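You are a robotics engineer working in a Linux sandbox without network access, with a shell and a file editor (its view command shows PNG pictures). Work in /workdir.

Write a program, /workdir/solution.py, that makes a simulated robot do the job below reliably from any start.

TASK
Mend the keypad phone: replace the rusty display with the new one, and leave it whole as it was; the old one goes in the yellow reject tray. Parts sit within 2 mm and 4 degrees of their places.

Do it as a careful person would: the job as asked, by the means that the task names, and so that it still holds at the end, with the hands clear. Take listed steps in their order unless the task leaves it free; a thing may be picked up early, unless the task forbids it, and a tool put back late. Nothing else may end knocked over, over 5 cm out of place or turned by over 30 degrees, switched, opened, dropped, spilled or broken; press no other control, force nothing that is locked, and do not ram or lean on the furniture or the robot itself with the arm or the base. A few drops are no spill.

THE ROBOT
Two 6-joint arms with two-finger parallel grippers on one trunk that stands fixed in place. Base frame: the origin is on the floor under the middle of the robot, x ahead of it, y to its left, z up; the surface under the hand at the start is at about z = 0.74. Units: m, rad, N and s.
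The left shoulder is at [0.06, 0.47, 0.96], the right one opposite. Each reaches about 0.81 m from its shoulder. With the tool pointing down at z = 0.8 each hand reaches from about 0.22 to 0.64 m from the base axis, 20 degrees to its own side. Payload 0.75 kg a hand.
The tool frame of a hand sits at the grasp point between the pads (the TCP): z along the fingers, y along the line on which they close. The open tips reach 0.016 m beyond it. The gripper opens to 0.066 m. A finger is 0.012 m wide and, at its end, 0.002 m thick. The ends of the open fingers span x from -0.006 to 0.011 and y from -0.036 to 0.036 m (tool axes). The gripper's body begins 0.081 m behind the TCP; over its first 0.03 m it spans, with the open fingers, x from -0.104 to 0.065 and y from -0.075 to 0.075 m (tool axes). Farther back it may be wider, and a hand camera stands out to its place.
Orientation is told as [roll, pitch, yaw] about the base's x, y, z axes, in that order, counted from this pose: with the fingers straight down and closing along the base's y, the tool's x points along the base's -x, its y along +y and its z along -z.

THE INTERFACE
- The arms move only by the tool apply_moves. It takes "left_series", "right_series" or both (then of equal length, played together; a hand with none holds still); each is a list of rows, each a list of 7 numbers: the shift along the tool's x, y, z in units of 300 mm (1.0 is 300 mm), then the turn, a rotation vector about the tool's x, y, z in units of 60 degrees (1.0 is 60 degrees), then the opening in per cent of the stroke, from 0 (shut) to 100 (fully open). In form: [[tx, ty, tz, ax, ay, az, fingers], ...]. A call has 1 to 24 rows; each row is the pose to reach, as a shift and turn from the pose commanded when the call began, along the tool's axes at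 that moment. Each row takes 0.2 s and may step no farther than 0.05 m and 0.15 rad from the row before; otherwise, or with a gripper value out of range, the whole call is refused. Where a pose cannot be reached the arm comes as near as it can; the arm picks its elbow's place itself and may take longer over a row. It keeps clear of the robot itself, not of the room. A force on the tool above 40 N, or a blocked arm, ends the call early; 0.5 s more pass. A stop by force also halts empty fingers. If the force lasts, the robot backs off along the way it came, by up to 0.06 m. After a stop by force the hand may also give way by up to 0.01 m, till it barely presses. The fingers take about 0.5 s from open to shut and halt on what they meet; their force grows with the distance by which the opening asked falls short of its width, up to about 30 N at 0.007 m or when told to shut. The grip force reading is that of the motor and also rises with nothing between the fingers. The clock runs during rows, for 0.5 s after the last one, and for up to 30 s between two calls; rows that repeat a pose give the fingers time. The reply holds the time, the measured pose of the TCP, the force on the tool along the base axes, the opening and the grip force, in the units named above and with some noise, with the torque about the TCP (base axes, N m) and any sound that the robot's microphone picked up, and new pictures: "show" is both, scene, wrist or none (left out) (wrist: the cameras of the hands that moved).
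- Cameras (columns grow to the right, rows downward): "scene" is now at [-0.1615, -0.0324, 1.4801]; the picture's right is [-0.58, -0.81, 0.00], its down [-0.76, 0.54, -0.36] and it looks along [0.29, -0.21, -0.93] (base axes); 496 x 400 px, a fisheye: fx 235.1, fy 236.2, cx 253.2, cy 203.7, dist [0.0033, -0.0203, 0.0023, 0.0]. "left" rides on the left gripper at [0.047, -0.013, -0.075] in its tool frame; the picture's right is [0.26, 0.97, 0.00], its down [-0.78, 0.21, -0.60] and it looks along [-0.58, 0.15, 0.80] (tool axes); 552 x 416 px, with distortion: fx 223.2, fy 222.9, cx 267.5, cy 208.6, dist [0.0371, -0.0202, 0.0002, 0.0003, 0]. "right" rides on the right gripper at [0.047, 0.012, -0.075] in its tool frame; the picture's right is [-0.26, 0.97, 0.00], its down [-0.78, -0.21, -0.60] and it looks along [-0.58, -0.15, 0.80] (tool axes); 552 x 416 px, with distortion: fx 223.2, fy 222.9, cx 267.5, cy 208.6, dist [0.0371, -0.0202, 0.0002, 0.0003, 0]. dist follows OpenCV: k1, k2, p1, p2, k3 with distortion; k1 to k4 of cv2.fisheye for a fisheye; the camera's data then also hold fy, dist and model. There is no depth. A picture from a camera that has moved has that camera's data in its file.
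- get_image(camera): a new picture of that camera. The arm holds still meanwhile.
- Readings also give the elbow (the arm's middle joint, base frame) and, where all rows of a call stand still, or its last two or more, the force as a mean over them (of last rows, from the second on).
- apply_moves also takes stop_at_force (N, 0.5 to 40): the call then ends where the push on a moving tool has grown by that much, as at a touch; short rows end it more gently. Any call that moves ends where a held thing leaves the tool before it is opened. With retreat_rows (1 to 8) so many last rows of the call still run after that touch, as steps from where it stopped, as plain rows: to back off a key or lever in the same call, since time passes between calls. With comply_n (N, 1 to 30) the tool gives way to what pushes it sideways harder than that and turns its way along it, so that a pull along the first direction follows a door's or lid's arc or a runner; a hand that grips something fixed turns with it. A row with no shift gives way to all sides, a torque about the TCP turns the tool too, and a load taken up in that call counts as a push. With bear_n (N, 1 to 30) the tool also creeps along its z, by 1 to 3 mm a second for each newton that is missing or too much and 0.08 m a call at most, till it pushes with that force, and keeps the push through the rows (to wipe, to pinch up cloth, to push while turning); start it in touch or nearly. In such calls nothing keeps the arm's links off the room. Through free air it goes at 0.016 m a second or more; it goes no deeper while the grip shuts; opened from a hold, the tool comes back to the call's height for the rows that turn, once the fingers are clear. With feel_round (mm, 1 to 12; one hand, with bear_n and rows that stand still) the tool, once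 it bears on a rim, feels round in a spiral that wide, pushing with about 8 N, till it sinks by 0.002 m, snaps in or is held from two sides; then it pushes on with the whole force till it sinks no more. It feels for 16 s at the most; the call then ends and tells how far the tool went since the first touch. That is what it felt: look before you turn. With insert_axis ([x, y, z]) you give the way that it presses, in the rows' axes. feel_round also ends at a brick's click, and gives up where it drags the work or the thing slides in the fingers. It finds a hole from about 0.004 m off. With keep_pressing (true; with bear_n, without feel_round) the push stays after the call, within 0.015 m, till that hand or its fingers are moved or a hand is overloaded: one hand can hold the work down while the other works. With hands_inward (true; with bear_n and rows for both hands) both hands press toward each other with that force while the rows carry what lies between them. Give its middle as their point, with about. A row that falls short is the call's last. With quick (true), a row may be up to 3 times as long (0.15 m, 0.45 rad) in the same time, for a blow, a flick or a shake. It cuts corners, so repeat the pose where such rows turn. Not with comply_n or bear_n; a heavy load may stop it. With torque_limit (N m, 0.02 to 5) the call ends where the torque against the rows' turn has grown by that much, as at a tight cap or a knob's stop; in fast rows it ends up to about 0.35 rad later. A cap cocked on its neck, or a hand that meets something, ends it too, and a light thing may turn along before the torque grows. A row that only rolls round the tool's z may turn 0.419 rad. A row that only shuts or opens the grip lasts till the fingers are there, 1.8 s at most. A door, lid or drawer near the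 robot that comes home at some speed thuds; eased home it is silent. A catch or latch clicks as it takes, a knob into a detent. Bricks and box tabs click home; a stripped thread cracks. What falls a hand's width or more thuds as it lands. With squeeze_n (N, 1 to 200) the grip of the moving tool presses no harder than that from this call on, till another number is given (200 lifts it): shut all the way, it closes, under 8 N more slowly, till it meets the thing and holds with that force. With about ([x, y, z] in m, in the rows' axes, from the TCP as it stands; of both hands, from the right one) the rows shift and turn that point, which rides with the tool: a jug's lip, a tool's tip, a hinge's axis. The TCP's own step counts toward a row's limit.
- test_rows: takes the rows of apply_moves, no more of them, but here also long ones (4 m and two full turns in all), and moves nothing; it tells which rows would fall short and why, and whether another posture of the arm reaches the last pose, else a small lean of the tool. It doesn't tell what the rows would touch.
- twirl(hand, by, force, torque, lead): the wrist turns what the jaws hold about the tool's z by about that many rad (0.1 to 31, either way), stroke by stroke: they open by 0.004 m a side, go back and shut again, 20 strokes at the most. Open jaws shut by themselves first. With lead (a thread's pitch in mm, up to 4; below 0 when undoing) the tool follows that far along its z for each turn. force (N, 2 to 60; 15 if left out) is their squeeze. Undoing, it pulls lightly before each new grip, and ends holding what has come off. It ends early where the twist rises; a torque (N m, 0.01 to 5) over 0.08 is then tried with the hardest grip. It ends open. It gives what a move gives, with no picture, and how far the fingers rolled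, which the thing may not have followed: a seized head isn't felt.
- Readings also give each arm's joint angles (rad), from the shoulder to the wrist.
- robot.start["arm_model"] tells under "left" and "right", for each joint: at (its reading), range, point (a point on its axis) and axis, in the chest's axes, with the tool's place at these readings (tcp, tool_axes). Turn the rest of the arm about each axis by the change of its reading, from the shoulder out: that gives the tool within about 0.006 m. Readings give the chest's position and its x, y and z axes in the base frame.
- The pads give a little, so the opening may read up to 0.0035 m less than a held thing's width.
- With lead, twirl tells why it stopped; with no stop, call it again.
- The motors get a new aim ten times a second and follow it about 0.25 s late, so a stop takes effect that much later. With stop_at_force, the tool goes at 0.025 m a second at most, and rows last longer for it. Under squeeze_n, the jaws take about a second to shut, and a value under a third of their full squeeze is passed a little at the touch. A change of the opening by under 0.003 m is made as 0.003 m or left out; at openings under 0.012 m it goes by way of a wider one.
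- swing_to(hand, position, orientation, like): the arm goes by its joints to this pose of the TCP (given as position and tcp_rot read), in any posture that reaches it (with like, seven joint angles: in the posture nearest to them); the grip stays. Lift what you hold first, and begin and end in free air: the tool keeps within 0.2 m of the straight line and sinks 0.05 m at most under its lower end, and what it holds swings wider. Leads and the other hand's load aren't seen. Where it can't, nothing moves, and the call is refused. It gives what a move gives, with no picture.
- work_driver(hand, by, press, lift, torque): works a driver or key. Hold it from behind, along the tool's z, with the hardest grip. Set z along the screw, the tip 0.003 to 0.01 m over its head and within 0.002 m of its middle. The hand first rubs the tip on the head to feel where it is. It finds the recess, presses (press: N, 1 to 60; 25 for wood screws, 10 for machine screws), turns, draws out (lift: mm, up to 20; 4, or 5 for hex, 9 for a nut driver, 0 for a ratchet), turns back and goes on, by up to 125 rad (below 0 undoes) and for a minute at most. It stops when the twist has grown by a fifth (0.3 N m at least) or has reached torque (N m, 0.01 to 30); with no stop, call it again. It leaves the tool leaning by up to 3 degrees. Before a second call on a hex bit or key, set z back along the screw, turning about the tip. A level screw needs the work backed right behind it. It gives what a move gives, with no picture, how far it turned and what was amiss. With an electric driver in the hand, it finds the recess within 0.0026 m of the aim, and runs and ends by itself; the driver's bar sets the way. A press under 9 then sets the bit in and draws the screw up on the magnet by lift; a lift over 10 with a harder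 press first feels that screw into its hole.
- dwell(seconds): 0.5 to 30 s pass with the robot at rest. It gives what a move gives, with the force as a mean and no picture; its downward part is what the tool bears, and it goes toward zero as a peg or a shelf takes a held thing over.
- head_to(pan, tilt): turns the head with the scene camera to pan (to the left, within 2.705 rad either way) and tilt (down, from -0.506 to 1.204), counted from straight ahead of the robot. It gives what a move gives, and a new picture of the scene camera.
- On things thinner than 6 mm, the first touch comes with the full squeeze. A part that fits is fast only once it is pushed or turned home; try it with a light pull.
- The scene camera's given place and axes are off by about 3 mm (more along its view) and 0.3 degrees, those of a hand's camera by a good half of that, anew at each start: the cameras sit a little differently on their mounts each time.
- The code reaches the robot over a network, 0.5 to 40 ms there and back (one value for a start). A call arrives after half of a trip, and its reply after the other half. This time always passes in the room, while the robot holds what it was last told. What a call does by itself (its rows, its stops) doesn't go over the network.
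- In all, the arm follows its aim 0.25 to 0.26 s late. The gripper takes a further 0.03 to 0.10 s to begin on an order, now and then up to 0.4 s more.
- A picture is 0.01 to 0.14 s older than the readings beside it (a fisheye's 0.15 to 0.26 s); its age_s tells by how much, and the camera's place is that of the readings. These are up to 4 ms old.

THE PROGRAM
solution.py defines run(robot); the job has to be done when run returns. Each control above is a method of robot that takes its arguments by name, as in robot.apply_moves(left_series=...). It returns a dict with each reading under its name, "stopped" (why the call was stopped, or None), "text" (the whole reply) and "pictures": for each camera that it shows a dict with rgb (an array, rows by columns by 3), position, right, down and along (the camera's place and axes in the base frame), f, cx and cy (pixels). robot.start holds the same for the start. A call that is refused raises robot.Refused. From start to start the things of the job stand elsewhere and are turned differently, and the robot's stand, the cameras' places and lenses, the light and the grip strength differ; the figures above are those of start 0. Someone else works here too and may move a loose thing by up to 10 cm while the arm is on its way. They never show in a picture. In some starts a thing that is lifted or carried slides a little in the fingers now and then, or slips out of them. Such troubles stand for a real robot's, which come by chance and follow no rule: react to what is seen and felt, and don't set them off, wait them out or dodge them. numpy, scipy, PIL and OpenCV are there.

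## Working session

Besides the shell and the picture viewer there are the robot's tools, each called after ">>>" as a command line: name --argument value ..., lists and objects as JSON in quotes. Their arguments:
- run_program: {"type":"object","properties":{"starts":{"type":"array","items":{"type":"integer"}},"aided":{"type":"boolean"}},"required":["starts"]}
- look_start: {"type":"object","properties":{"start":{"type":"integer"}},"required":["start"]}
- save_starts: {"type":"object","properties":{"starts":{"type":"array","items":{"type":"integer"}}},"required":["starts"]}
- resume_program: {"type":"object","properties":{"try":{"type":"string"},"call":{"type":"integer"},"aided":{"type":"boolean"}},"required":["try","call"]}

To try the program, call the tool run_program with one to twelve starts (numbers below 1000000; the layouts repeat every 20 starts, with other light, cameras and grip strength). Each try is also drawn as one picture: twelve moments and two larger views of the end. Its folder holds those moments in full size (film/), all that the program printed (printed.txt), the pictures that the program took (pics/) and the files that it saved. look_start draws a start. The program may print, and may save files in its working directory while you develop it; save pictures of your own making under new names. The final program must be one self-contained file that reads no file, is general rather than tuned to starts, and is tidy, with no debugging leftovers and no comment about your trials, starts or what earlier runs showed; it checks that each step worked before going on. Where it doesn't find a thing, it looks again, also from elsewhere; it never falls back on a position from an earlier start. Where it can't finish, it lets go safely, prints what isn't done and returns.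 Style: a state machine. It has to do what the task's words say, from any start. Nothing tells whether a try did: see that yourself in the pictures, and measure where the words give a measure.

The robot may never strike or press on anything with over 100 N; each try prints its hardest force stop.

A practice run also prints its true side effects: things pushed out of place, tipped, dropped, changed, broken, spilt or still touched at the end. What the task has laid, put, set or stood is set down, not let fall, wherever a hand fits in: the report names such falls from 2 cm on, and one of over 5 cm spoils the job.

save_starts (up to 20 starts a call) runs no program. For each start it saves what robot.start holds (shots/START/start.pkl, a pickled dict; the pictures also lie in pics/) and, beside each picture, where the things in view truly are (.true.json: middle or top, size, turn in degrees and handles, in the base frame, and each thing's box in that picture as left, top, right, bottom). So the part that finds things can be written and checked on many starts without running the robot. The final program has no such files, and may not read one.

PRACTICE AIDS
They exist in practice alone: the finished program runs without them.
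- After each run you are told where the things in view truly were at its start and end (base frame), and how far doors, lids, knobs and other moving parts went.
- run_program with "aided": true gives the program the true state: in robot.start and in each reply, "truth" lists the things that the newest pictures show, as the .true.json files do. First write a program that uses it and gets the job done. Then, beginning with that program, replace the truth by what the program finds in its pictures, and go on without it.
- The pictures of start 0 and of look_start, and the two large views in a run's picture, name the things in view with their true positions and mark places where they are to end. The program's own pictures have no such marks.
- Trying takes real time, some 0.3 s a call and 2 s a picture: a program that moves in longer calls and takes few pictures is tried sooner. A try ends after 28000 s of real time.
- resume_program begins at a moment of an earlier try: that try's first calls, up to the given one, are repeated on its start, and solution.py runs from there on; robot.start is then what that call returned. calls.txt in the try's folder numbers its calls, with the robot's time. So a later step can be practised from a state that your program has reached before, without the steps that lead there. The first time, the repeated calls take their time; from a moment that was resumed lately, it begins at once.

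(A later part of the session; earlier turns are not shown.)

```bash
cd /workdir && cat src/a_base.py; cat src/b_shapes.py
```

```text
"""Mends the keypad phone: its rusty display is swapped for the new one.

Cover, battery, chassis and board are lifted out and laid on the rails, the rusty
display goes into the reject tray, and the new display and the four parts go back in.
Every thing is located by fitting a model of its edges to the hand cameras' pictures.

Lengths are in mm and angles in rad. A pose is a 4 x 4 matrix. A thing's own frame sits
at the middle of its underside, x along the phone toward its lens, z up. A hand's frame
sits between its fingertips, with the base's axes when the fingers point down.
"""
import re
from collections import namedtuple
from itertools import product

import cv2
import numpy as np
from numpy.linalg import inv, norm, solve
from scipy.ndimage import gaussian_filter1d
from scipy.spatial.transform import Rotation

TABLE = 740.0                   # height of the table top


class Trouble(Exception):
    """A step did not work out; it may be tried again."""


# ---------------------------------------------------------------- geometry

def rigid(rotation, position):
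    pose = np.eye(4)
    pose[:3, :3], pose[:3, 3] = rotation, position
    return pose


def frame(x=0.0, y=0.0, z=0.0, roll=0.0, pitch=0.0, yaw=0.0):
    return rigid(Rotation.from_euler("xyz", [roll, pitch, yaw]).as_matrix(), [x, y, z])


def from_axes(axes, position):
    """The pose with these roughly orthogonal axes, at a position given in metres."""
    u, _, v = np.linalg.svd(np.transpose(axes))
    return rigid(u @ v, 1000 * np.array(position))


def twist(vector):
    """The pose that shifts by vector[:3] and turns by the rotation vector vector[3:]."""
    return rigid(Rotation.from_rotvec(vector[3:]).as_matrix(), vector[:3])


def offset(origin, pose):
    """Shift and turn that lead from origin to pose, in origin's axes."""
    change = inv(origin) @ pose
    return np.r_[change[:3, 3], Rotation.from_matrix(change[:3, :3]).as_rotvec()]


def error(pose, goal):
    """Shift and turn that lead from pose to goal, in the base's axes."""
    turn = Rotation.from_matrix(goal[:3, :3] @ pose[:3, :3].T)
    return np.r_[goal[:3, 3] - pose[:3, 3], turn.as_rotvec()]


def apply(pose, points):
    return np.asarray(points) @ pose[:3, :3].T + pose[:3, 3]


def heading(pose):
    return np.arctan2(pose[1, 0], pose[0, 0])


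def quarters(angle):
    """The nearest whole number of quarter turns."""
    return np.round(angle / (np.pi / 2)) * np.pi / 2


def slope(pose):
    return np.arccos(np.clip(pose[2, 2], -1, 1))


def flat(pose, z):
    """The level pose at height z with the place and heading of this one."""
    return frame(pose[0, 3], pose[1, 3], z, yaw=heading(pose))


def spread(shift, tilt, turn=None, rise=None):
    """Covariance of a pose from its standard deviations."""
    rise = shift if rise is None else rise
    turn = tilt if turn is None else turn
    return np.diag(np.square([shift, shift, rise, tilt, tilt, turn]))


# ---------------------------------------------------------------- what things look like

# An edge is told by the mix of red, green and blue that is stronger on its inner side.
# At an edge of the kind ANY, any change of colour will do.
BRIGHT, DARK, PALE, RED, NOT_RED, GREEN, BLUE, ORANGE, YELLOW, GREY, ANY = range(11)
MIXES = np.array([(.33, .34, .33), (-.33, -.34, -.33), (0, .2, .8), (1, -.5, -.5),
                  (-1, .5, .5), (-.8, 1, -.2), (-1, 0, 1), (1, 0, -1), (.5, .5, -1),
                  (-.9, -.3, .6), (0, .2, .8)], np.float32)

# Columns of a table of edge points. FACING is 1 where the point only shows if the side
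# face beside it is turned to the camera, -1 where it only shows if it is not, else 0.
POINT, TANGENT, OUTWARD, COLOUR, FACING = slice(0, 3), slice(3, 6), slice(6, 9), 9, 10

# edges: the table of edge points; solids: boxes (x0, x1, y0, y1, z0, z1) that hide things
Shape = namedtuple("Shape", "edges solids")


def line(start, end, outward, colour, pace=2.0, facing=0):
    start, run = np.array(start, float), np.subtract(end, start)
    count = max(1, round(norm(run) / pace))
    points = start + np.outer((np.arange(count) + 0.5) / count, run)
    return np.c_[points, np.tile(np.r_[run / norm(run), outward, colour, facing], (count, 1))]


def ring(x, y, z, radius, colour, count=12):
    angles = (np.arange(count) + 0.5) * 2 * np.pi / count
    outward = np.c_[np.cos(angles), np.sin(angles), np.zeros(count)]
    return np.c_[[x, y, z] + radius * outward, np.cross([0, 0, 1], outward), outward,
                 np.tile([colour, 0], (count, 1))]


def patch(x0, x1, half, z, colour, corner=1.0, sides="near far left right", **options):
    """The rim of a level rectangle that reaches from -half to half in y."""
    rims = {"near": ((x0, corner - half, z), (x0, half - corner, z), (-1, 0, 0)),
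            "far": ((x1, corner - half, z), (x1, half - corner, z), (1, 0, 0)),
            "left": ((x0 + corner, half, z), (x1 - corner, half, z), (0, 1, 0)),
            "right": ((x0 + corner, -half, z), (x1 - corner, -half, z), (0, -1, 0))}
    return np.vstack([line(*rims[side], colour, **options) for side in sides.split()])


def slab(length, width, height, colour, corner, pace):
    """The outline of an upright box: the foot of its seen faces, the top of the others."""
    return np.vstack([patch(-length / 2, length / 2, width / 2, z, colour, corner,
                            pace=pace, facing=facing) for z, facing in ((0, 1), (height, -1))])


def shape(edges, solids=()):
    return Shape(np.vstack(edges), np.reshape(solids, (-1, 6)).astype(float))


# The jig with the phone's front shell and keypad in it; its frame sits on the table.
JIG = shape(
    [slab(176, 84, 6.5, DARK, 7, 2.5),
     patch(-69.3, -58.4, 17, 29.1, ORANGE), patch(58.4, 69.3, 17, 29.1, ORANGE),
     *(ring(x, y, 6.5, 3.35, BRIGHT) for x in (-76.4, 76.4) for y in (-32.2, 32.2)),
     patch(-46.4, -6.2, 19.1, 32.9, BRIGHT, 4),
     *(ring(-26.24 + 7.01 * i, 12.03 * j, 32.9, 1.43, DARK, 4)
       for i in range(-2, 3) for j in (-1, 0, 1))],
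    [(-57, 57, -24, 24, 26, 29.5), (-69, 69, -16.8, 16.8, 7, 28), (70, 96, -9, 9, 18, 38),
     (-87, 87, -41, 41, 0.3, 6.2)])
RAILS = shape(
    [slab(150, 250, 4, GREY, 10, 4)],
    [(-74, 74, -124, 124, 0.3, 3.7), (-22, -14, -113, 113, 4, 15), (14, 22, -113, 113, 4, 15)])
TRAY = shape(
    [slab(90, 110, 22, YELLOW, 10, 3)],
    [(-44, 44, -54, 54, 0.5, 3.7), (-44, -42, -54, 54, 4, 21), (42, 44, -54, 54, 4, 21),
     (-44, 44, -54, -52, 4, 21), (-44, 44, 52, 54, 4, 21)])

COVER = shape(
    [slab(116, 50, 15.5, RED, 5, 2), ring(38.4, 0, 15.5, 5.56, NOT_RED, 40)],
    [(-57.5, 57.5, -24.5, 24.5, 0, 15)])
BATTERY = shape(
    [patch(-26.5, 18.2, 17, 5.1, BLUE, sides="near left right"),
     patch(18.2, 26.5, 17, 5.1, ORANGE), patch(-22.1, -13.8, 9.2, 5.1, BRIGHT)],
    [(-26, 26, -16.5, 16.5, 0, 4.8)])
CHASSIS = shape(
    [patch(-56, 56, 23, 5, ANY, 4), patch(-23, -8.8, 15.1, 5, BRIGHT),
     ring(38.5, 0, 9.15, 4.3, DARK, 24)[np.r_[0:5, 19:24]],
     patch(16, 28.9, 9, 7.8, DARK, 3, sides="far", pace=1)],
    [(-55.5, 55.5, -22.5, 22.5, 0.5, 4.5)])
BOARD = shape(
    [patch(-54, -3, 21, 1, GREEN, sides="near left right"),
     patch(27, 54, 21, 1, GREEN, sides="far left right"),
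     patch(-1.85, 26.5, 20.2, 3, PALE), patch(-30, -13.7, 13.1, 2.4, ORANGE)],
    [(-53.5, 53.5, -20.5, 20.5, 0, 0.7), (-1.2, 26, -20, 20, 1, 2.7)])
DISPLAY = shape(
    [patch(-23.1, 23.1, 19.15, 4, PALE, facing=-1), patch(-22.1, 21.35, 17.8, 4, DARK),
     patch(-22, -5.45, 7.95, 4, ORANGE, sides="far left right", pace=1.3),
     patch(-13.45, -8.3, 5, 4.2, DARK, pace=1.3)],
    [(-22.5, 22.5, -18.5, 18.5, 0, 3.5)])

# The same parts overturned, each with its frame rolled over. Their points are sparse, so
# that the upright shape explains more edges wherever its marks show.
COVER_OVER = shape([slab(116, 50, 15.5, RED, 5, 2.7)], COVER.solids)
BATTERY_OVER = shape([slab(53, 34, 5, BLUE, 1, 2)], BATTERY.solids)
CHASSIS_OVER = shape([slab(112, 46, 5, ANY, 4, 3)], CHASSIS.solids)
BOARD_OVER = shape([patch(-54, 54, 21, 3, GREEN, pace=2.5)], [(-53.5, 53.5, -20.5, 20.5, 2, 2.7)])
DISPLAY_OVER = shape(
    [slab(46.2, 38.3, 4, PALE, 1, 4), patch(-21.6, 21.6, 17.6, 4, DARK, pace=4)], DISPLAY.solids)


def finger_lines(width, side):
    """Tip corners of a finger, and how its near and far outlines run up from them."""
    y = side * width / 2
    return (np.array([-4.67, y + side * 3.89, 0]), np.array([-6.36, side * 11.71, 30]),
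            np.array([4.67, y, 0]), np.array([11.0, side * 3.07, 30]))


def finger_hull(width, side):
    """Points whose hull covers a finger as the hand's camera sees it."""
    near, near_run, far, far_run = finger_lines(width, side)
    return [near, far, near + 1.2 * near_run, far + 2.5 * far_run,
            near + (-15, side * 45, 58), near + (-12, side * 110, 58), far + (30, side * 90, 55)]


def hand_points(width):
    """Points on the fingers and the gripper's body that may bump into things."""
    points = [(x, y, 97) for x in (-65, 20, 104) for y in (-75, 0, 75)]
    for side, z in product((-1, 1), (0, 6, 12, 20, 28, 36, 45, 55)):
        near, near_run, far, far_run = finger_lines(width, side)
        near, far = near + z / 30 * near_run, far + z / 30 * far_run
        points += product((near[0], 0, far[0]), (near[1], side * width / 2), (z,))
    return np.array(points)


def relief(solids, pose, points):
    """How far each point is over the boxes of a level thing; infinite beside them."""
    local = apply(inv(pose), points)[..., None, :]
    over = np.all((local[..., :2] > solids[:, 0:4:2] - 1) & (local[..., :2] < solids[:, 1:4:2] + 1), -1)
    return np.where(over, local[..., 2] - solids[:, 5], np.inf).min(axis=-1)


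def fingers(width):
    edges = []
    for side in (-1, 1):
        near, near_run, far, far_run = finger_lines(width, side)
        edges += [line(far - (1.2, 0, 0), far - (8.2, 0, 0), (0, -side, -1), DARK, 0.9),
                  line(near + 0.08 * near_run, near + near_run, (-1, 0, 0), DARK, 1.5),
                  line(far + 0.08 * far_run, far + far_run, (1, -side, 0), DARK, 1.5)]
    return shape(edges)
```

```bash
cd /workdir && for f in build dv hook drop replay sm lg ov ed; do echo "#### $f"; cat dev/$f.py; done; cat solution.py; ls; ls tries | tail -12
```

```text
#### build
import glob
def source(): return ''.join(open(f).read() for f in sorted(glob.glob('/workdir/src/[a-z]_*.py')))
def module():
    import types,sys
    open('/tmp/main.py','w').write(source())
    m=types.ModuleType('main'); m.__file__='/tmp/main.py'; sys.modules['main']=m; exec(compile(source(),'/tmp/main.py','exec'),m.__dict__); return m
#### dv
"""dev helpers in mm on top of the built program"""
import sys,pickle,glob,json; sys.path.insert(0,'/workdir/dev')
import build; M=build.module(); from main import *
from vis import show, plot
np.set_printoptions(precision=2,suppress=True,linewidth=200)
def f6(v): return '['+' '.join(f'{x:.2f}' for x in v[:3])+' | '+' '.join(f'{x*1000:.0f}' for x in v[3:])+']'
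def fp(P): return f6(offset(np.eye(4),P))
def draw(view,items,zoom=2,mask=True,label=''):
    im=view.picture['rgb'].copy()
    if mask: im[view.hidden>0]=im[view.hidden>0]*.6+np.array([0,40,60])
    im=cv2.resize(im,None,fx=zoom,fy=zoom,interpolation=cv2.INTER_CUBIC)
    for body,pose,blockers in items:
        e=view.visible(body,pose,blockers)
        if not len(e): continue
        px=view.project(apply(pose,e[:,:3])); fo,n,w=view.seek(e,pose,2); ok=(np.abs(((px-fo)*n).sum(1))<1)&(w>0)
        for p,o in zip(px,ok): cv2.circle(im,tuple(np.rint(((p+.5)*zoom-.5)*8).astype(int)),8,(0,255,0) if o else (255,0,255),-1,cv2.LINE_AA,3)
    if label: cv2.putText(im,label,(4,14),0,.5,(255,255,0),1,cv2.LINE_AA)
    return im
class Fake:
    def __init__(s,n): s.start=pickle.load(open(f'/workdir/shots/{n}/start.pkl','rb'))
#### hook
"""wraps the built program with logging"""
from dv import *
import time,os,traceback
LOG=[]; MOT=[]; REC=[]; S={}
def log(*a): LOG.append(' '.join(str(x) for x in a))
def truth(name):
    key={'cover':'battery cover','battery':'blue battery','chassis':'inner chassis','board':'phone board','jig':'front shell','reject tray':'yellow reject tray'}.get(name,name)
    for t in S.get('truth') or []:
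        if t['name']==key or (name=='board' and 'circuit' in t['name']): return f" T{np.round(1000*np.array(t['centre'][:2])).astype(int)} z{t['foot_top_z'][0]*1000:.0f} y{t['yaw']+90:.0f} t{t['tilt']}"
    return ''
class Rob:
    def __init__(s,r): s.r=r; s.start=r.start; s.Refused=r.Refused; s.n=0; s.pics=0
    def __getattr__(s,k):
        def f(**kw):
            s.n+=1; s.pics+=k=='get_image'; rep=getattr(s.r,k)(**kw)
            if rep.get('truth') is not None and k=='get_image': S['truth']=rep['truth']
            for l in rep.get('text','').split('\n'):
                if l.startswith('heard'): log('   ##',l)
            if rep.get('stopped'): log('   ## STOP',rep['stopped'][:150])
            return rep
        return f
def wrap(cls,name,after=None,before=None):
    f=getattr(cls,name)
    def g(self,*a,**k):
        if before: before(self,*a,**k)
        r=f(self,*a,**k)
        if after: after(self,r,*a,**k)
        return r
    g.__name__=name; setattr(cls,name,g)
def took(t,ok,view,fits):
    b=next(f for f in fits if f.pose is t.pose) if ok else min(fits,key=lambda f:f.count*(.6-f.score)-1e3*(f.count>24)); m=S['m']
    log(f"    #{S['r'].n} {t.name}{'^' if isinstance(t,Part) and b.body is t.faces[1] else ''} {'ok' if ok else 'NO'} {b.score:.2f}/{b.count} n{len(fits)} {fp(b.pose)}{truth(t.name)}")
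    REC.append(dict(n=S['r'].n,k=S['r'].pics,name=t.name,ok=ok,body=Shape(*b.body),pose=b.pose,cov=b.cov,score=b.score,cam=view.pose,pic={k:v for k,v in view.picture.items() if k!='rgb'},blockers=m.blockers(t),hand=m.arm.pose,width=m.arm.width,side=m.arm.side,state=S.get('state'),held=m.grip is not None,truth=S.get('truth')))
wrap(Thing,'take',took)
def st(n):
    def f(m,*a): S['state']=n; log(f"#{S['r'].n} == {n}",*( (m.part.name,'>',m.place.name) if m.moves else ()))
    return f
for n in ('survey','look','pick','lay','insert','press','recover','finish','salvage','nudge','turn_over','put_aside'):
    if hasattr(Mender,n): wrap(Mender,n,before=st(n))
for n in ('hover','glide','lift','release','feel','touch_down'):
    if hasattr(Mender,n): wrap(Mender,n,before=lambda m,*a,n=n: log('  --',n))
wrap(Mender,'seat_miss',lambda m,r: log('  miss',f6(r)))
wrap(Arm,'view',lambda a,v: S.update(view=v))
def seen(a,o):
    m=S['m']
    if o==0 and S['state']=='pick' and m.part in m.inside:
        ft=S['view'].fit(JIG,m.part.pose@inv(m.part.seat),spread(2,.02),m.blockers(m.jig)); log('  seen',m.part.name,'pick',f6(offset(ft.pose@m.part.seat,m.part.pose)),f'{ft.score:.2f}')
wrap(Arm,'set_opening',before=seen)
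wrap(Mender,'arrived',lambda m,r: m.place is m.jig and norm((m.part.pose-m.jig.pose)[:2,3])<60 and log('  seen',m.part.name,'look',f6(offset(m.jig.pose@m.part.seat,m.part.pose)),np.array(m.part.misfit(m.jig.pose@m.part.seat)),r))
wrap(Arm,'send',lambda a,r,q,**k: MOT.append((a.side,np.array(q),a.joints.copy(),a.force,sys._getframe(2).f_code.co_name)))
wrap(Mender,'plan',lambda m,r: log('  plan',m.arm.side,f'{slope(r):.2f}','relay' if m.ground is None else '',fp(m.goal)))
def moved(n):
    return lambda a,r,*g,**k: log(f'  {n}',f6(error(g[-1],a.pose)),'f',a.force)
wrap(Arm,'move',moved('move')); wrap(Arm,'steer',moved('steer'))
wrap(Arm,'push',lambda a,r,x,**k: x and log('  push',f'[{x}]',fp(a.pose),'f',a.force))
wrap(Arm,'set_opening',lambda a,r,o: log(f'  open {o} -> {a.width:.1f}',fp(a.pose),'f',a.force))
wrap(Arm,'level',lambda a,r,p,h: log('  level',a.side,f6(error(p,r)),'trim',(a.trim*1000).round(0)))
def go(robot,prepare=None):
    S['r']=r=Rob(robot); t=time.time()
    try:
        S['m']=m=Mender(r)
        M.print=lambda *a: (log('PRINT',*a),print(*a))
        if prepare: prepare(m)
        m.run()
    except Exception: log(traceback.format_exc()); print(traceback.format_exc()[-700:])
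    finally:
        open('log.txt','w').write('\n'.join(LOG)+'\n'); pickle.dump(MOT,open('mot.pkl','wb')); pickle.dump(REC,open('rec.pkl','wb'))
wrap(Mender,'free_grasps',lambda m,r,p: p is m.part.pose and log('  grasps',len(r),*[f'{c:.1f} '+fp(g) for c,g in r[:2]]))
wrap(Mender,'free_pushes',lambda m,r: log('  pushes',len(r),*[f'{c:.1f} {fp(inv(m.part.pose)@g)} {s.round()}' for c,g,s in r[:2]]))
wrap(Mender,'put_aside',lambda m,r: log('  aside',m.ground and m.ground.name,fp(m.goal)))
#### drop
"""practice only: lets the carried part fall at random places, to exercise the recovery"""
from hook import *
def prepare(m,seed=0,chance=1.0,only=None):
    rng=np.random.default_rng(seed+int(1e4*abs(sum(m.robot.start['left_position']))+1e4*abs(m.robot.start['right_tcp_rot'][0])))
    carry=m.carry; done=set()
    def carry2(goal):
        key=m.moves[0]; a=flat(m.arm.pose@m.grip,m.part.clear); b=flat(goal,m.part.clear); J=m.jig.pose[:2,3]
        da,db=norm(a[:2,3]-J),norm(b[:2,3]-J)
        if key not in done and min(da,db)<30:
            done.add(key)
            if rng.random()<chance and (not only or m.part.name in only):
                e=error(a,b); ss=np.linspace(0,1,400); d=np.abs(a[1,3]+ss*e[1]-J[1])
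                want=rng.uniform(15,90) if rng.random()<.8 else rng.uniform(0,d.max())
                s=ss[np.argmin(np.abs(d-want))]
                p=frame(*(a[:3,3]+s*e[:3]),yaw=heading(a)+s*e[5])
                m.arm.move(a@inv(m.grip),pace=15); m.arm.move(p@inv(m.grip),pace=15)
                m.arm.set_opening(m.span+m.part.play)
                log('DROP',m.part.name,f'{(m.arm.pose@m.grip)[1,3]-J[1]:.0f}')
                m.arm.width=0
                raise Trouble('let fall')
        carry(goal)
    m.carry=carry2
#### replay
"""rebuilds the planner's state at a recorded moment"""
from hook import *
import ov
def state(run,n,name):
    R=[e for e in ov.recs(run) if e['n']<=n and e['ok']]; m=Mender(Fake(int(run.split('_')[1])%20)); S['m']=m; S['r']=Rob(m.robot); m.arm=m.arms[R[-1]['side']=='left']
    for t in (m.jig,m.rails,m.tray,*m.parts):
        for e in R:
            if e['name']==t.name:
                t.pose,t.score,t.cov=e['pose'],e['score'],e['cov']; t.sighting=inv(e['cam'])@e['pose']
                if isinstance(t,Part): t.body=t.faces[len(e['body'].edges)!=len(t.faces[0].edges)]
    part=[p for p in m.parts if p.name==name][0]
    m.moves=m.moves[[p for p,_ in m.moves].index(part):]
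    m.inside={p for p in m.parts[:5] if p is not part and (p.pose is None or norm((p.pose-m.jig.pose)[:2,3])<30)}
    return m
if __name__=='__main__':
    for a in sys.argv[1:]:
        run,n,name=a.split(':'); m=state(run,int(n),name); t=time.time(); LOG.clear()
        e=[e for e in ov.recs(run) if e['n']<=int(n) and e['name']==name][-1]; m.part.search(ov.viewof(run,e),e['pose'],[])
        print(a,'^'*m.part.overturned,f'{m.part.score:.2f}',f6(offset(m.jig.pose,m.part.pose)),'handy',m.handy()); LOG.clear(); m.free_grasps(m.part.pose); m.free_pushes(); print('\n'.join(LOG),f'{time.time()-t:.1f}s')
#### sm
"""one-line-per-start summary of a run"""
import sys,glob,re
for d in sorted([d for r in sys.argv[1:] for d in glob.glob(f'/workdir/runs/{int(r):03d}_*')],key=lambda d:(d.split('/')[-1][:3],int(d.split('start')[1]))):
    L=open(d+'/log.txt').read().split('\n'); out=[]; last=None; drop=None
    for l in L:
        s=l.strip()
        if '== ' in l:
            w=s.split(); k=w[2]
            if w[3:]!=last and w[3:]: out.append(' '+w[3][:3]+':'); last=w[3:]
            if k in('lay','insert','press','pick','salvage','nudge','turn_over'): out.append({'lay':'L','insert':'I','press':'P','pick':'','salvage':'S','nudge':'N','turn_over':'T'}[k])
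            elif k=='finish': out.append(f' END{w[0]} ')
            if k=='recover' and out[-1][-1]=='>': out.append(w[0])
        elif s.startswith('DROP'): drop=' '.join(s.split()[1:-1]); out.append(f'[d{s.split()[-1]}')
        elif drop and re.match(r'#\d+ '+drop,s):
            t=re.search(r' t(\d+)$',s); z=re.search(r' z(\d+)',s); out.append(f" t{t.group(1) if t else '?'} z{int(z.group(1))-740 if z else '?'}{'^' if '^' in s else ''}{' NO' if ' NO ' in s else ''}]"); drop=None
        elif s=='-- glide': out.append('g')
        elif s.startswith('## heard') and 'thud' in s: out.append('(thud)')
        elif s.startswith('PRINT') and 'let fall' not in s:
            m=s.split(': ',1)[1]; out.append('!' if s.startswith('PRINT not done') else '<SLIP>' if 'left the tool' in m else '<FORCE>' if 'force on' in m else '<'+m.replace('the ','')[:34]+'>')
        elif s.startswith('Traceback'): out.append(' TRACEBACK')
    print(d.split('/')[-1].replace('start',''),''.join(out))
#### lg
"""lg.py run_start from to : log lines between call numbers"""
import sys,glob,re
a=sys.argv[1].split('_'); L=open(glob.glob(f'/workdir/runs/{int(a[0]):03d}_start{a[1]}')[0]+'/log.txt').read().split('\n'); lo,hi=int(sys.argv[2]),int(sys.argv[3]); n=0
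skip=sys.argv[4] if len(sys.argv)>4 else None
for l in L:
    m=re.match(r'\s*#(\d+)',l)
    if m: n=int(m.group(1))
    if lo<=n<=hi and l.strip() and not(skip and re.search(skip,l)): print(re.sub(' +',' ',l.strip())[:150].replace('.00',''))
#### ov
import sys; sys.path.insert(0,'/workdir/dev')
from dv import *
BODY={'jig':JIG,'rails':RAILS,'reject tray':TRAY,'cover':COVER,'battery':BATTERY,'chassis':CHASSIS,'board':BOARD,'rusty display':DISPLAY,'new display':DISPLAY}
def rundir(r):
    a=str(r).split('_'); return glob.glob(f'/workdir/runs/{int(a[0]):03d}_'+(f'start{a[1]}' if a[1:] else '*'))[0]
def recs(r): return pickle.load(open(rundir(r)+'/rec.pkl','rb'))
def files(r): return sorted([f for f in glob.glob(rundir(r)+'/pics/*.png') if '/000_' not in f],key=lambda f:int(f.split('/')[-1].split('_')[0]))
def viewof(r,e):
    rgb=cv2.imread(files(r)[e['k']-1])[...,::-1].copy()
    v=View({**e['pic'],'rgb':rgb},e['cam'])
    for s in (-1,1): v.hide(apply(e['hand'],finger_hull(e['width'],s)))
    return v
def overlay(r,n,R=None,zoom=1,crop=None,plain=False):
    R=R or recs(r); es=[e for e in R if e['n']>=n]; es=[e for e in es if e['n']==es[0]['n']]
    im=draw(viewof(r,es[0]),[] if plain else [(e.get('body',BODY[e['name']]),e['pose'],e['blockers']) for e in es],zoom,mask=False)
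    if crop: im=np.ascontiguousarray(im[int(crop[2]*zoom):int(crop[3]*zoom),int(crop[0]*zoom):int(crop[1]*zoom)])
    cv2.putText(im,f"{r}#{es[0]['n']} "+' '.join(f"{e['name']} {e['score']:.2f}" for e in es),(4,14),0,.45,(255,255,0),1,cv2.LINE_AA)
    return im
if __name__=='__main__':
    a=sys.argv[1:]; z='-z' in a; p='-p' in a; a=[x for x in a if x[0]!='-']; ims=[]
    for x in a[1:]:
        r,n=x.split(':') if ':' in x else (a[0],x)
        ims.append(overlay(r,int(n),zoom=2 if z else 1,crop=(120,400,0,280) if z else None,plain=p))
    show(ims,min(len(ims),3))
#### ed
def sub(f,*pairs):
    p='/workdir/'+f; s=open(p).read()
    for a,b in zip(pairs[::2],pairs[1::2]):
        assert s.count(a)==1,(f,s.count(a),a[:80]); s=s.replace(a,b)
    open(p,'w').write(s)
def between(f,a,b,new):
    p='/workdir/'+f; s=open(p).read(); assert s.count(a)==1,(f,s.count(a),a); i=s.index(a); j=s.index(b,i+1) if b else len(s)
    open(p,'w').write(s[:i]+new+s[j:])
import sys; sys.path.insert(0,'/workdir/dev')
import hook,drop
def run(robot): hook.go(robot,drop.prepare)
dev
lay.py
pics
runs
shots
solution.py
src
start0
tile.pyls: cannot access 'tries': No such file or directory
```

```bash
cd /workdir && sed -i 's/^class Fake:/class Fake:\n    Refused=RuntimeError/' dev/dv.py && python3 dev/replay.py 27_0:40:cover 27_6:148:chassis 27_8:43:cover 27_9:53:cover 27_11:120:battery 27_11:319:chassis; python3 dev/sm.py 27 25
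```

```text
27_0:40:cover ^ 1.00 [2.69 -78.00 11.88 | -425 45 -183] handy False
  grasps 5 2.9 [46.00 0.00 6.16 | 0 250 0] 4.1 [46.00 -0.00 7.25 | 777 -0 3044]
  pushes 245 2.1 [-69.97 2.91 9.07 | 422 -52 216] [41. -9. -0.] 2.1 [70.03 2.86 9.17 | 422 -52 216] [-41.   9.   0.] 4.7s
27_6:148:chassis  1.00 [-15.12 -79.77 8.02 | -377 -3 2] handy False
  grasps 3 5.1 [-28.00 0.00 6.15 | 0 -500 0] 5.3 [-46.00 0.00 5.75 | 0 -500 0]
  pushes 140 5.6 [67.99 1.84 0.33 | 376 13 -58] [-42.  -2.  -0.] 5.7 [-68.01 1.83 0.37 | 376 13 -58] [42.  2.  0.] 3.0s
27_8:43:cover ^ 1.00 [4.38 -60.32 13.00 | 6 -204 -3047] handy False
  grasps 0
  pushes 170 2.6 [-70.12 -0.89 8.78 | 15 201 3010] [-42.  -5.   0.] 3.1 [-70.12 -0.89 8.78 | 388 175 2971] [-42.  -5.   0.] 4.5s
27_9:53:cover  1.00 [-0.43 -57.05 7.53 | -11 -35 -2] handy False
  grasps 0
  pushes 198 4.0 [-69.90 -0.11 8.34 | -16 -13 37] [72. -3. -0.] 4.1 [-69.90 -0.11 8.34 | -16 -13 37] [57. -2. -0.] 4.2s
27_11:120:battery ^ 1.00 [-27.23 -62.46 0.31 | -38 -278 -2990] handy False
  grasps 12 1.1 [-0.00 -9.00 2.96 | -196 196 1562] 1.2 [-0.00 -9.00 2.96 | -196 -196 -1562]
  pushes 75 4.7 [-38.74 -1.20 -1.47 | 32 278 2982] [-42.  -6.   0.] 5.4 [-38.74 -1.20 -1.47 | 32 278 2982] [-56.  -8.   0.] 4.1s
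27_11:319:chassis  0.90 [-10.34 -43.78 16.67 | 630 -28 -109] handy False
  grasps 0
  pushes 159 3.9 [68.06 -4.08 -0.56 | -632 23 100] [-57.   6.   0.] 4.0 [68.06 -4.08 -0.56 | -632 23 100] [-42.   4.   0.] 3.4s
025_1  cov:L bat:L cha:L<SLIP>#97L boa:L rus:LL new:LIg boa:Ig cha:IgP bat:Ig cov:IggP END#654 
025_2  cov:L bat:L cha:L boa:L rus:L new:LIg boa:Ig cha:IgP bat:Ig cov:IgP END#579 
025_3  cov:L bat:L cha:L boa:L rus:L<SLIP>#158<left arm does not reach that far>#172<left arm does not reach that far>#175<left arm does not reach that far>#178<left arm does not reach that far>#181<left arm does not reach that far>#184<left arm does not reach that far>#187<left arm does not reach that far>#190<left arm does not reach that far>#191<left arm does not reach that far>#192<left arm does not reach that far>#193<left arm does not reach that far> END#194 !!!!!!
025_4  cov:L bat:L cha:L boa:L rus:L new:LIg boa:Ig cha:IgP bat:I<SLIP>#469<fingers did not close on it>#484<fingers did not close on it>#499<fingers did not close on it>#512<fingers did not close on it>#525 END#530 !!
025_6  cov:L bat:L cha:L boa:L rus:L new:LIg boa:Ig<SLIP>#367 cha:IgP bat:Ig cov:IgggP END#696 
025_7  cov:L bat:L cha:L boa:L rus:L new:LIg boa:Ig cha:IgP bat:Ig cov:IgP END#583 
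027_0  cov:L[d-27 t154 z0]S<fingers do not get round it>#48S<fingers do not get round it>#63S<fingers do not get round it>#78SN END#85 !!!!!!!!!!
027_6  cov:L[d-84 t16 z0]SL bat:L[d-59 t14 z0]SL cha:L[d-79 t21 z0]S<fingers do not get round it>#156S<fingers do not get round it>#175S<fingers do not get round it>#188SN END#194 !!!!!!!!
027_7  cov:L[d-42 t170 z5^]STLL<left arm does not reach that far>#138L<left arm does not reach that far>#142L<left arm does not reach that far>#146L<left arm does not reach that far>#150L<left arm does not reach that far>#154L<left arm does not reach that far>#158L<left arm does not reach that far>#162L<left arm does not reach that far>#166L<left arm does not reach that far>#170L<left arm does not reach that far>#174L<left arm does not reach that far> END#178 !!!!!!!!!!
027_8  cov:L[d-20 t171 z7^]SN END#45 !!!!!!!!!!
027_9  cov:L[d-55 t2 z6]<fingers do not get round it>#60SN END#66 !!!!!!!!!!
027_11  cov:L[d-71 t14 z0]SL bat:L[d-35 t170 z0^]S<FORCE>#123S<FORCE>#133STL(thud)<SLIP>#182LL cha:L[d-34 t41 z0^]SN END#319 !!!!!!!!
```

>>> run_program --starts '[0,6,7,8,9,11]' --aided true

```text
start 0: the program ran to its end; ended at 1527 s after 1352 calls; force stops 0; side effects: none; picture: runs/028_start0/film.png
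truly, at the start (base frame, m): new display middle [0.464, 0.107, 0.757], turned -99.0 degrees; front shell middle [0.385, -0.11, 0.771], turned -90.0 degrees; battery cover middle [0.385, -0.11, 0.778], turned -90.0 degrees; rejects top [0.305, 0.08, 0.744], turned -87.0 degrees; yellow reject tray middle [0.305, 0.08, 0.751], turned -87.0 degrees; parts board middle [0.355, -0.31, 0.747], turned -90.0 degrees; parts board middle [0.464, 0.107, 0.747], turned -98.0 degrees; yellow small plug middle [0.431, 0.354, 0.744], turned -90.0 degrees; leaflet middle [0.686, -0.011, 0.873], turned -98.0 degrees; orange keypad phone middle [0.546, 0.328, 0.772], turned -90.0 degrees; yellow lead middle [0.289, 0.375, 0.742]; yellow wide plug middle [0.431, 0.396, 0.744], turned -90.0 degrees
truly, at the end (base frame, m): new display middle [0.406, -0.11, 0.771], turned -90.0 degrees; front shell middle [0.385, -0.11, 0.771], turned -90.0 degrees; battery cover middle [0.385, -0.11, 0.778], turned -90.0 degrees; rusty display middle [0.305, 0.079, 0.746], turned -87.0 degrees; rejects top [0.305, 0.08, 0.744], turned -87.0 degrees; yellow lead middle [0.289, 0.375, 0.742]; parts board middle [0.355, -0.31, 0.747], turned -90.0 degrees; yellow wide plug middle [0.431, 0.396, 0.744], turned -90.0 degrees; orange keypad phone middle [0.546, 0.328, 0.772], turned -90.0 degrees; purple phone middle [0.567, 0.416, 0.772], turned -90.0 degrees; green phone middle [0.564, 0.504, 0.772], turned -90.0 degrees; yellow reject tray middle [0.305, 0.08, 0.751], turned -87.0 degrees; parts board middle [0.464, 0.107, 0.747], turned -98.0 degrees
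cover to rails: let fall
cover to rails: the right arm does not reach that far
battery to rails: let fall
chassis to rails: let fall
board to rails: let fall
board to rails: the fingers did not close on it
rusty display to reject tray: let fall
new display to jig: let fall
board to jig: let fall
board to jig: the fingers did not close on it
chassis to jig: let fall
battery to jig: let fall
cover to jig: let fall

start 6: the program ran to its end; ended at 366 s after 310 calls; force stops 0; side effects: none; picture: runs/028_start6/film.png
truly, at the start (base frame, m): new display middle [0.429, 0.104, 0.757], turned -92.0 degrees; front shell middle [0.385, -0.11, 0.771], turned -90.0 degrees; battery cover middle [0.385, -0.11, 0.778], turned -90.0 degrees; rejects top [0.305, 0.08, 0.744], turned -87.0 degrees; yellow reject tray middle [0.305, 0.08, 0.751], turned -87.0 degrees; parts board middle [0.355, -0.31, 0.747], turned -90.0 degrees; parts board middle [0.429, 0.104, 0.747], turned -91.0 degrees; leaflet middle [0.612, -0.177, 0.873], turned -89.0 degrees; yellow lead middle [0.289, 0.375, 0.742]
truly, at the end (base frame, m): new display middle [0.429, 0.104, 0.757], turned -92.0 degrees; phone board middle [0.333, -0.191, 0.742], turned 92.0 degrees; blue battery middle [0.36, -0.302, 0.758], turned -88.0 degrees; front shell middle [0.385, -0.11, 0.771], turned -90.0 degrees; inner chassis middle [0.36, -0.242, 0.758], turned -88.0 degrees; battery cover middle [0.368, -0.415, 0.763], turned -88.0 degrees; rusty display middle [0.406, -0.11, 0.771], turned -90.0 degrees; rejects top [0.305, 0.08, 0.744], turned -87.0 degrees; yellow lead middle [0.289, 0.375, 0.742]; parts board middle [0.362, -0.336, 0.747], turned -88.0 degrees; yellow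 wide plug middle [0.431, 0.396, 0.744], turned -90.0 degrees; brown pin plug middle [0.435, 0.472, 0.744], turned -90.0 degrees; orange keypad phone middle [0.546, 0.328, 0.772], turned -90.0 degrees; purple phone middle [0.567, 0.416, 0.772], turned -90.0 degrees; green phone middle [0.564, 0.504, 0.772], turned -90.0 degrees; yellow reject tray middle [0.305, 0.08, 0.751], turned -87.0 degrees
cover to rails: let fall
battery to rails: let fall
chassis to rails: let fall
board to rails: let fall
board to rails: there is no room to grip or push it
board to rails: there is no room to grip or push it
board to rails: there is no room to grip or push it
board to rails: there is no room to grip or push it
not done: board to rails
not done: rusty display to reject tray
not done: new display to jig
not done: board to jig
not done: chassis to jig
not done: battery to jig
not done: cover to jig

start 7: the program ran to its end; ended at 1330 s after 1050 calls; force stops 0; side effects: none; picture: runs/028_start7/film.png
truly, at the start (base frame, m): new display middle [0.426, 0.137, 0.757], turned -100.0 degrees; front shell middle [0.435, -0.11, 0.771], turned -90.0 degrees; battery cover middle [0.435, -0.11, 0.778], turned -90.0 degrees; rejects top [0.374, 0.009, 0.744], turned -84.0 degrees; parts board middle [0.426, 0.137, 0.747], turned -99.0 degrees; parts board middle [0.405, -0.31, 0.747], turned -90.0 degrees; yellow reject tray middle [0.374, 0.009, 0.751], turned -84.0 degrees; leaflet middle [0.661, -0.188, 0.873], turned -89.0 degrees; yellow lead middle [0.339, 0.375, 0.742]; yellow wide plug middle [0.481, 0.396, 0.744], turned -90.0 degrees; orange keypad phone middle [0.596, 0.328, 0.772], turned -90.0 degrees
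truly, at the end (base frame, m): new display middle [0.456, -0.11, 0.771], turned -90.0 degrees; phone board middle [0.323, -0.148, 0.747], turned -97.0 degrees; blue battery middle [0.4, -0.335, 0.758], turned -91.0 degrees; front shell middle [0.435, -0.11, 0.771], turned -90.0 degrees; inner chassis middle [0.405, -0.278, 0.76], turned -90.0 degrees; battery cover middle [0.392, -0.393, 0.763], turned -90.0 degrees; rusty display middle [0.376, 0.011, 0.746], turned -84.0 degrees; rejects top [0.375, 0.011, 0.744], turned -83.0 degrees; yellow lead middle [0.339, 0.375, 0.742]; parts board middle [0.405, -0.313, 0.747], turned -90.0 degrees; yellow wide plug middle [0.481, 0.396, 0.744], turned -90.0 degrees; yellow small plug middle [0.481, 0.354, 0.744], turned -90.0 degrees; brown pin plug middle [0.485, 0.472, 0.744], turned -90.0 degrees; orange keypad phone middle [0.596, 0.328, 0.772], turned -90.0 degrees; parts board middle [0.426, 0.137, 0.747], turned -99.0 degrees; purple phone middle [0.617, 0.416, 0.772], turned -90.0 degrees
cover to rails: let fall
battery to rails: let fall
chassis to rails: let fall
board to rails: let fall
board to rails: the fingers do not get round it
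board to rails: the fingers did not close on it
rusty display to reject tray: let fall
new display to jig: let fall
new display to jig: the fingers do not get round it
new display to jig: the fingers do not get round it
board to jig: let fall
board to jig: the fingers did not close on it
board to jig: the fingers do not get round it
board to jig: the fingers did not close on it
board to jig: the fingers did not close on it
not done: board to jig
not done: chassis to jig
not done: battery to jig
not done: cover to jig

start 8: the program ran to its end; ended at 582 s after 486 calls; force stops 0; side effects: none; picture: runs/028_start8/film.png
truly, at the start (base frame, m): new display middle [0.524, 0.05, 0.757], turned -76.0 degrees; front shell middle [0.435, -0.06, 0.771], turned -90.0 degrees; battery cover middle [0.435, -0.06, 0.778], turned -90.0 degrees; rejects top [0.355, 0.13, 0.744], turned -87.0 degrees; parts board middle [0.405, -0.26, 0.747], turned -90.0 degrees; yellow reject tray middle [0.355, 0.13, 0.751], turned -87.0 degrees; parts board middle [0.524, 0.05, 0.747], turned -75.0 degrees; yellow lead middle [0.339, 0.425, 0.742]; leaflet middle [0.709, 0.039, 0.873], turned -88.0 degrees; orange keypad phone middle [0.596, 0.378, 0.772], turned -90.0 degrees
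truly, at the end (base frame, m): new display middle [0.524, 0.05, 0.757], turned -76.0 degrees; phone board middle [0.327, -0.114, 0.746], turned -90.0 degrees; blue battery middle [0.408, -0.28, 0.758], turned -90.0 degrees; front shell middle [0.435, -0.06, 0.771], turned -90.0 degrees; inner chassis middle [0.405, -0.225, 0.76], turned -90.0 degrees; battery cover middle [0.414, -0.343, 0.763], turned -90.0 degrees; rusty display middle [0.456, -0.06, 0.771], turned -90.0 degrees; rejects top [0.355, 0.13, 0.744], turned -87.0 degrees; yellow lead middle [0.339, 0.425, 0.742]; parts board middle [0.405, -0.261, 0.747], turned -90.0 degrees; orange keypad phone middle [0.596, 0.378, 0.772], turned -90.0 degrees; yellow reject tray middle [0.355, 0.13, 0.751], turned -87.0 degrees; purple phone middle [0.617, 0.466, 0.772], turned -90.0 degrees; green phone middle [0.614, 0.554, 0.772], turned -90.0 degrees
cover to rails: let fall
battery to rails: let fall
chassis to rails: let fall
chassis to rails: the fingers do not get round it
board to rails: let fall
board to rails: the fingers did not close on it
board to rails: the fingers did not close on it
board to rails: the fingers did not close on it
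board to rails: the fingers did not close on it
not done: board to rails
not done: rusty display to reject tray
not done: new display to jig
not done: board to jig
not done: chassis to jig
not done: battery to jig
not done: cover to jig

start 9: the program ran to its end; ended at 746 s after 618 calls; force stops 0; side effects: none; picture: runs/028_start9/film.png
truly, at the start (base frame, m): new display middle [0.493, 0.017, 0.757], turned -75.0 degrees; front shell middle [0.435, -0.21, 0.771], turned -90.0 degrees; battery cover middle [0.435, -0.21, 0.778], turned -90.0 degrees; rejects top [0.355, -0.02, 0.744], turned -87.0 degrees; yellow reject tray middle [0.355, -0.02, 0.751], turned -87.0 degrees; parts board middle [0.405, -0.41, 0.747], turned -90.0 degrees; parts board middle [0.493, 0.017, 0.747], turned -74.0 degrees; leaflet middle [0.673, -0.197, 0.873], turned -91.0 degrees; yellow lead middle [0.339, 0.275, 0.742]; orange keypad phone middle [0.596, 0.228, 0.772], turned -90.0 degrees; brown pin plug middle [0.485, 0.372, 0.744], turned -90.0 degrees; purple phone middle [0.617, 0.316, 0.772], turned -90.0 degrees
truly, at the end (base frame, m): new display middle [0.493, 0.017, 0.757], turned -75.0 degrees; phone board middle [0.411, -0.314, 0.757], turned -90.0 degrees; blue battery middle [0.406, -0.435, 0.758], turned -90.0 degrees; front shell middle [0.435, -0.21, 0.771], turned -90.0 degrees; inner chassis middle [0.405, -0.377, 0.76], turned -90.0 degrees; battery cover middle [0.406, -0.492, 0.763], turned -90.0 degrees; rusty display middle [0.356, -0.017, 0.746], turned -87.0 degrees; rejects top [0.355, -0.02, 0.744], turned -87.0 degrees; parts board middle [0.406, -0.411, 0.747], turned -90.0 degrees; yellow lead middle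 [0.339, 0.275, 0.742]; yellow wide plug middle [0.48, 0.296, 0.744], turned -90.0 degrees; yellow small plug middle [0.481, 0.254, 0.744], turned -90.0 degrees; green phone middle [0.614, 0.404, 0.772], turned -90.0 degrees; purple phone middle [0.617, 0.316, 0.772], turned -90.0 degrees; orange keypad phone middle [0.596, 0.228, 0.772], turned -90.0 degrees; yellow reject tray middle [0.355, -0.02, 0.751], turned -87.0 degrees
cover to rails: let fall
cover to rails: the right arm stopped: stopped in row 8 (right hand): the held thing left the tool; the commanded pose is now the measured one
battery to rails: let fall
chassis to rails: let fall
board to rails: let fall
board to rails: the fingers did not close on it
board to rails: the right arm stopped: stopped in row 5 (right hand): the held thing left the tool; the commanded pose is now the measured one
rusty display to reject tray: let fall
new display to jig: there is no room to grip or push it
new display to jig: there is no room to grip or push it
new display to jig: the left arm does not reach that far
new display to jig: the left arm does not reach that far
new display to jig: the left arm does not reach that far
new display to jig: the left arm does not reach that far
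new display to jig: the left arm does not reach that far
new display to jig: the left arm does not reach that far
new display to jig: the left arm does not reach that far
new display to jig: the left arm does not reach that far
new display to jig: the left arm does not reach that far
new display to jig: the left arm does not reach that far
new display to jig: the left arm does not reach that far
not done: new display to jig
not done: board to jig
not done: chassis to jig
not done: battery to jig
not done: cover to jig

start 11: the program ran to its end; ended at 508 s after 425 calls; force stops 0; side effects: none; picture: runs/028_start11/film.png
truly, at the start (base frame, m): new display middle [0.459, 0.013, 0.757], turned -121.0 degrees; front shell middle [0.385, -0.11, 0.771], turned -90.0 degrees; battery cover middle [0.385, -0.11, 0.778], turned -90.0 degrees; rejects top [0.305, 0.08, 0.744], turned -87.0 degrees; yellow reject tray middle [0.305, 0.08, 0.751], turned -87.0 degrees; parts board middle [0.355, -0.31, 0.747], turned -90.0 degrees; parts board middle [0.459, 0.013, 0.747], turned -120.0 degrees; yellow small plug middle [0.431, 0.354, 0.744], turned -90.0 degrees; yellow lead middle [0.289, 0.375, 0.742]; orange keypad phone middle [0.546, 0.328, 0.772], turned -90.0 degrees; yellow wide plug middle [0.431, 0.396, 0.744], turned -90.0 degrees; leaflet middle [0.7, -0.053, 0.873], turned -85.0 degrees
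truly, at the end (base frame, m): new display middle [0.459, 0.013, 0.757], turned -121.0 degrees; phone board middle [0.294, -0.174, 0.746], turned -90.0 degrees; blue battery middle [0.358, -0.332, 0.758], turned -91.0 degrees; front shell middle [0.385, -0.104, 0.771], turned -91.0 degrees; inner chassis middle [0.354, -0.275, 0.76], turned -90.0 degrees; battery cover middle [0.358, -0.391, 0.763], turned -90.0 degrees; rusty display middle [0.406, -0.104, 0.771], turned -91.0 degrees; rejects top [0.305, 0.08, 0.744], turned -87.0 degrees; yellow lead middle [0.289, 0.375, 0.742]; parts board middle [0.355, -0.31, 0.747], turned -90.0 degrees; yellow wide plug middle [0.431, 0.396, 0.744], turned -90.0 degrees; yellow small plug middle [0.431, 0.354, 0.744], turned -90.0 degrees; orange keypad phone middle [0.546, 0.328, 0.772], turned -90.0 degrees; purple phone middle [0.567, 0.416, 0.772], turned -90.0 degrees; green phone middle [0.564, 0.504, 0.772], turned -90.0 degrees; yellow reject tray middle [0.305, 0.08, 0.751], turned -87.0 degrees
cover to rails: let fall
battery to rails: let fall
battery to rails: the right arm stopped: stopped in row 18 (right hand): the held thing left the tool; the commanded pose is now the measured one
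chassis to rails: let fall
board to rails: let fall
board to rails: the right arm stopped: stopped in row 3 (right hand): the held thing left the tool; the commanded pose is now the measured one
board to rails: the fingers did not close on it
board to rails: the fingers did not close on it
board to rails: the fingers did not close on it
not done: board to rails
not done: rusty display to reject tray
not done: new display to jig
not done: board to jig
not done: chassis to jig
not done: battery to jig
not done: cover to jig
```

```bash
cd /workdir; python3 dev/sm.py 28
```

```text
028_0  cov:L[d-28 t155 z0^]S<right arm does not reach that far>#44STLL bat:L[d-23 t170 z0^]STLL cha:L[d-40 t12 z0]SNSNL boa:L[d-49 t2 z6]SNSNS<fingers did not close on it>#472SL rus:L[d56 t13 z0]SLL new:LI[d38 t0 z0]Igg boa:I[d-68 t1 z6]S<fingers did not close on it>#823SLIg cha:SI[d-38 t41 z0]SNSNSLSLIgP bat:I[d-16 t17 z0]SLIg cov:I[d-84 t18 z0]SLIgP END#1349 
028_6  cov:L[d-82 t9 z7]L bat:L[d-60 t11 z0]SL cha:L[d-52 t2 z6]SNSL boa:L[d-29 t165 z0^]SNSNSN<there is no room to grip or push i>#284SN<there is no room to grip or push i>#290SN<there is no room to grip or push i>#296SN<there is no room to grip or push i>#302 END#307 !!!!!!!
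028_7  cov:L[d-42 t38 z0]SNSNSL bat:L[d-90 t0 z15]L cha:L[d-9 t164 z-3^]SNSTLLLLL boa:L[d-61 t11 z0]SNSNS<fingers do not get round it>#501S<fingers did not close on it>#521SNSL rus:L[d81 t0 z22]L new:LI[d51 t16 z0]S<fingers do not get round it>#750S<fingers do not get round it>#764SNSLLIg boa:I[d-35 t17 z0]SNS<fingers did not close on it>#973S<fingers do not get round it>#988SNS<fingers did not close on it>#1026S<fingers did not close on it>#1042 END#1047 !!!!
028_8  cov:L[d-20 t166 z0^]STLL bat:L[d-68 t13 z0]SL cha:L[d-22 t176 z2^]S<fingers do not get round it>#226SNSTLL boa:L[d-44 t16 z0]SNS<fingers did not close on it>#404S<fingers did not close on it>#420SNS<fingers did not close on it>#462S<fingers did not close on it>#478 END#483 !!!!!!!
028_9  cov:L[d-55 t1 z6]SNS<SLIP>#81SL bat:L[d-32 t79 z7^ NO]SNSL cha:L[d-21 t175 z2^]SNSTLLL boa:L[d-62 t1 z6]S<fingers did not close on it>#426SNS<SLIP>#468SL rus:L[d54 t15 z0]SL new:SN<there is no room to grip or push i>#584SN<there is no room to grip or push i>#592<left arm does not reach that far>#597<left arm does not reach that far>#600<left arm does not reach that far>#603<left arm does not reach that far>#606<left arm does not reach that far>#609<left arm does not reach that far>#610<left arm does not reach that far>#611<left arm does not reach that far>#612<left arm does not reach that far>#613<left arm does not reach that far>#614<left arm does not reach that far> END#615 !!!!!
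028_11  cov:L[d-70 t9 z7]SL bat:L[d-37 t163 z0^]STLL<SLIP>#165L cha:L[d-36 t12 z0]SNSL boa:L[d-78 t27 z0]SNS<SLIP>#347S<fingers did not close on it>#363S<fingers did not close on it>#379SNS<fingers did not close on it>#417 END#422 !!!!!!!
```

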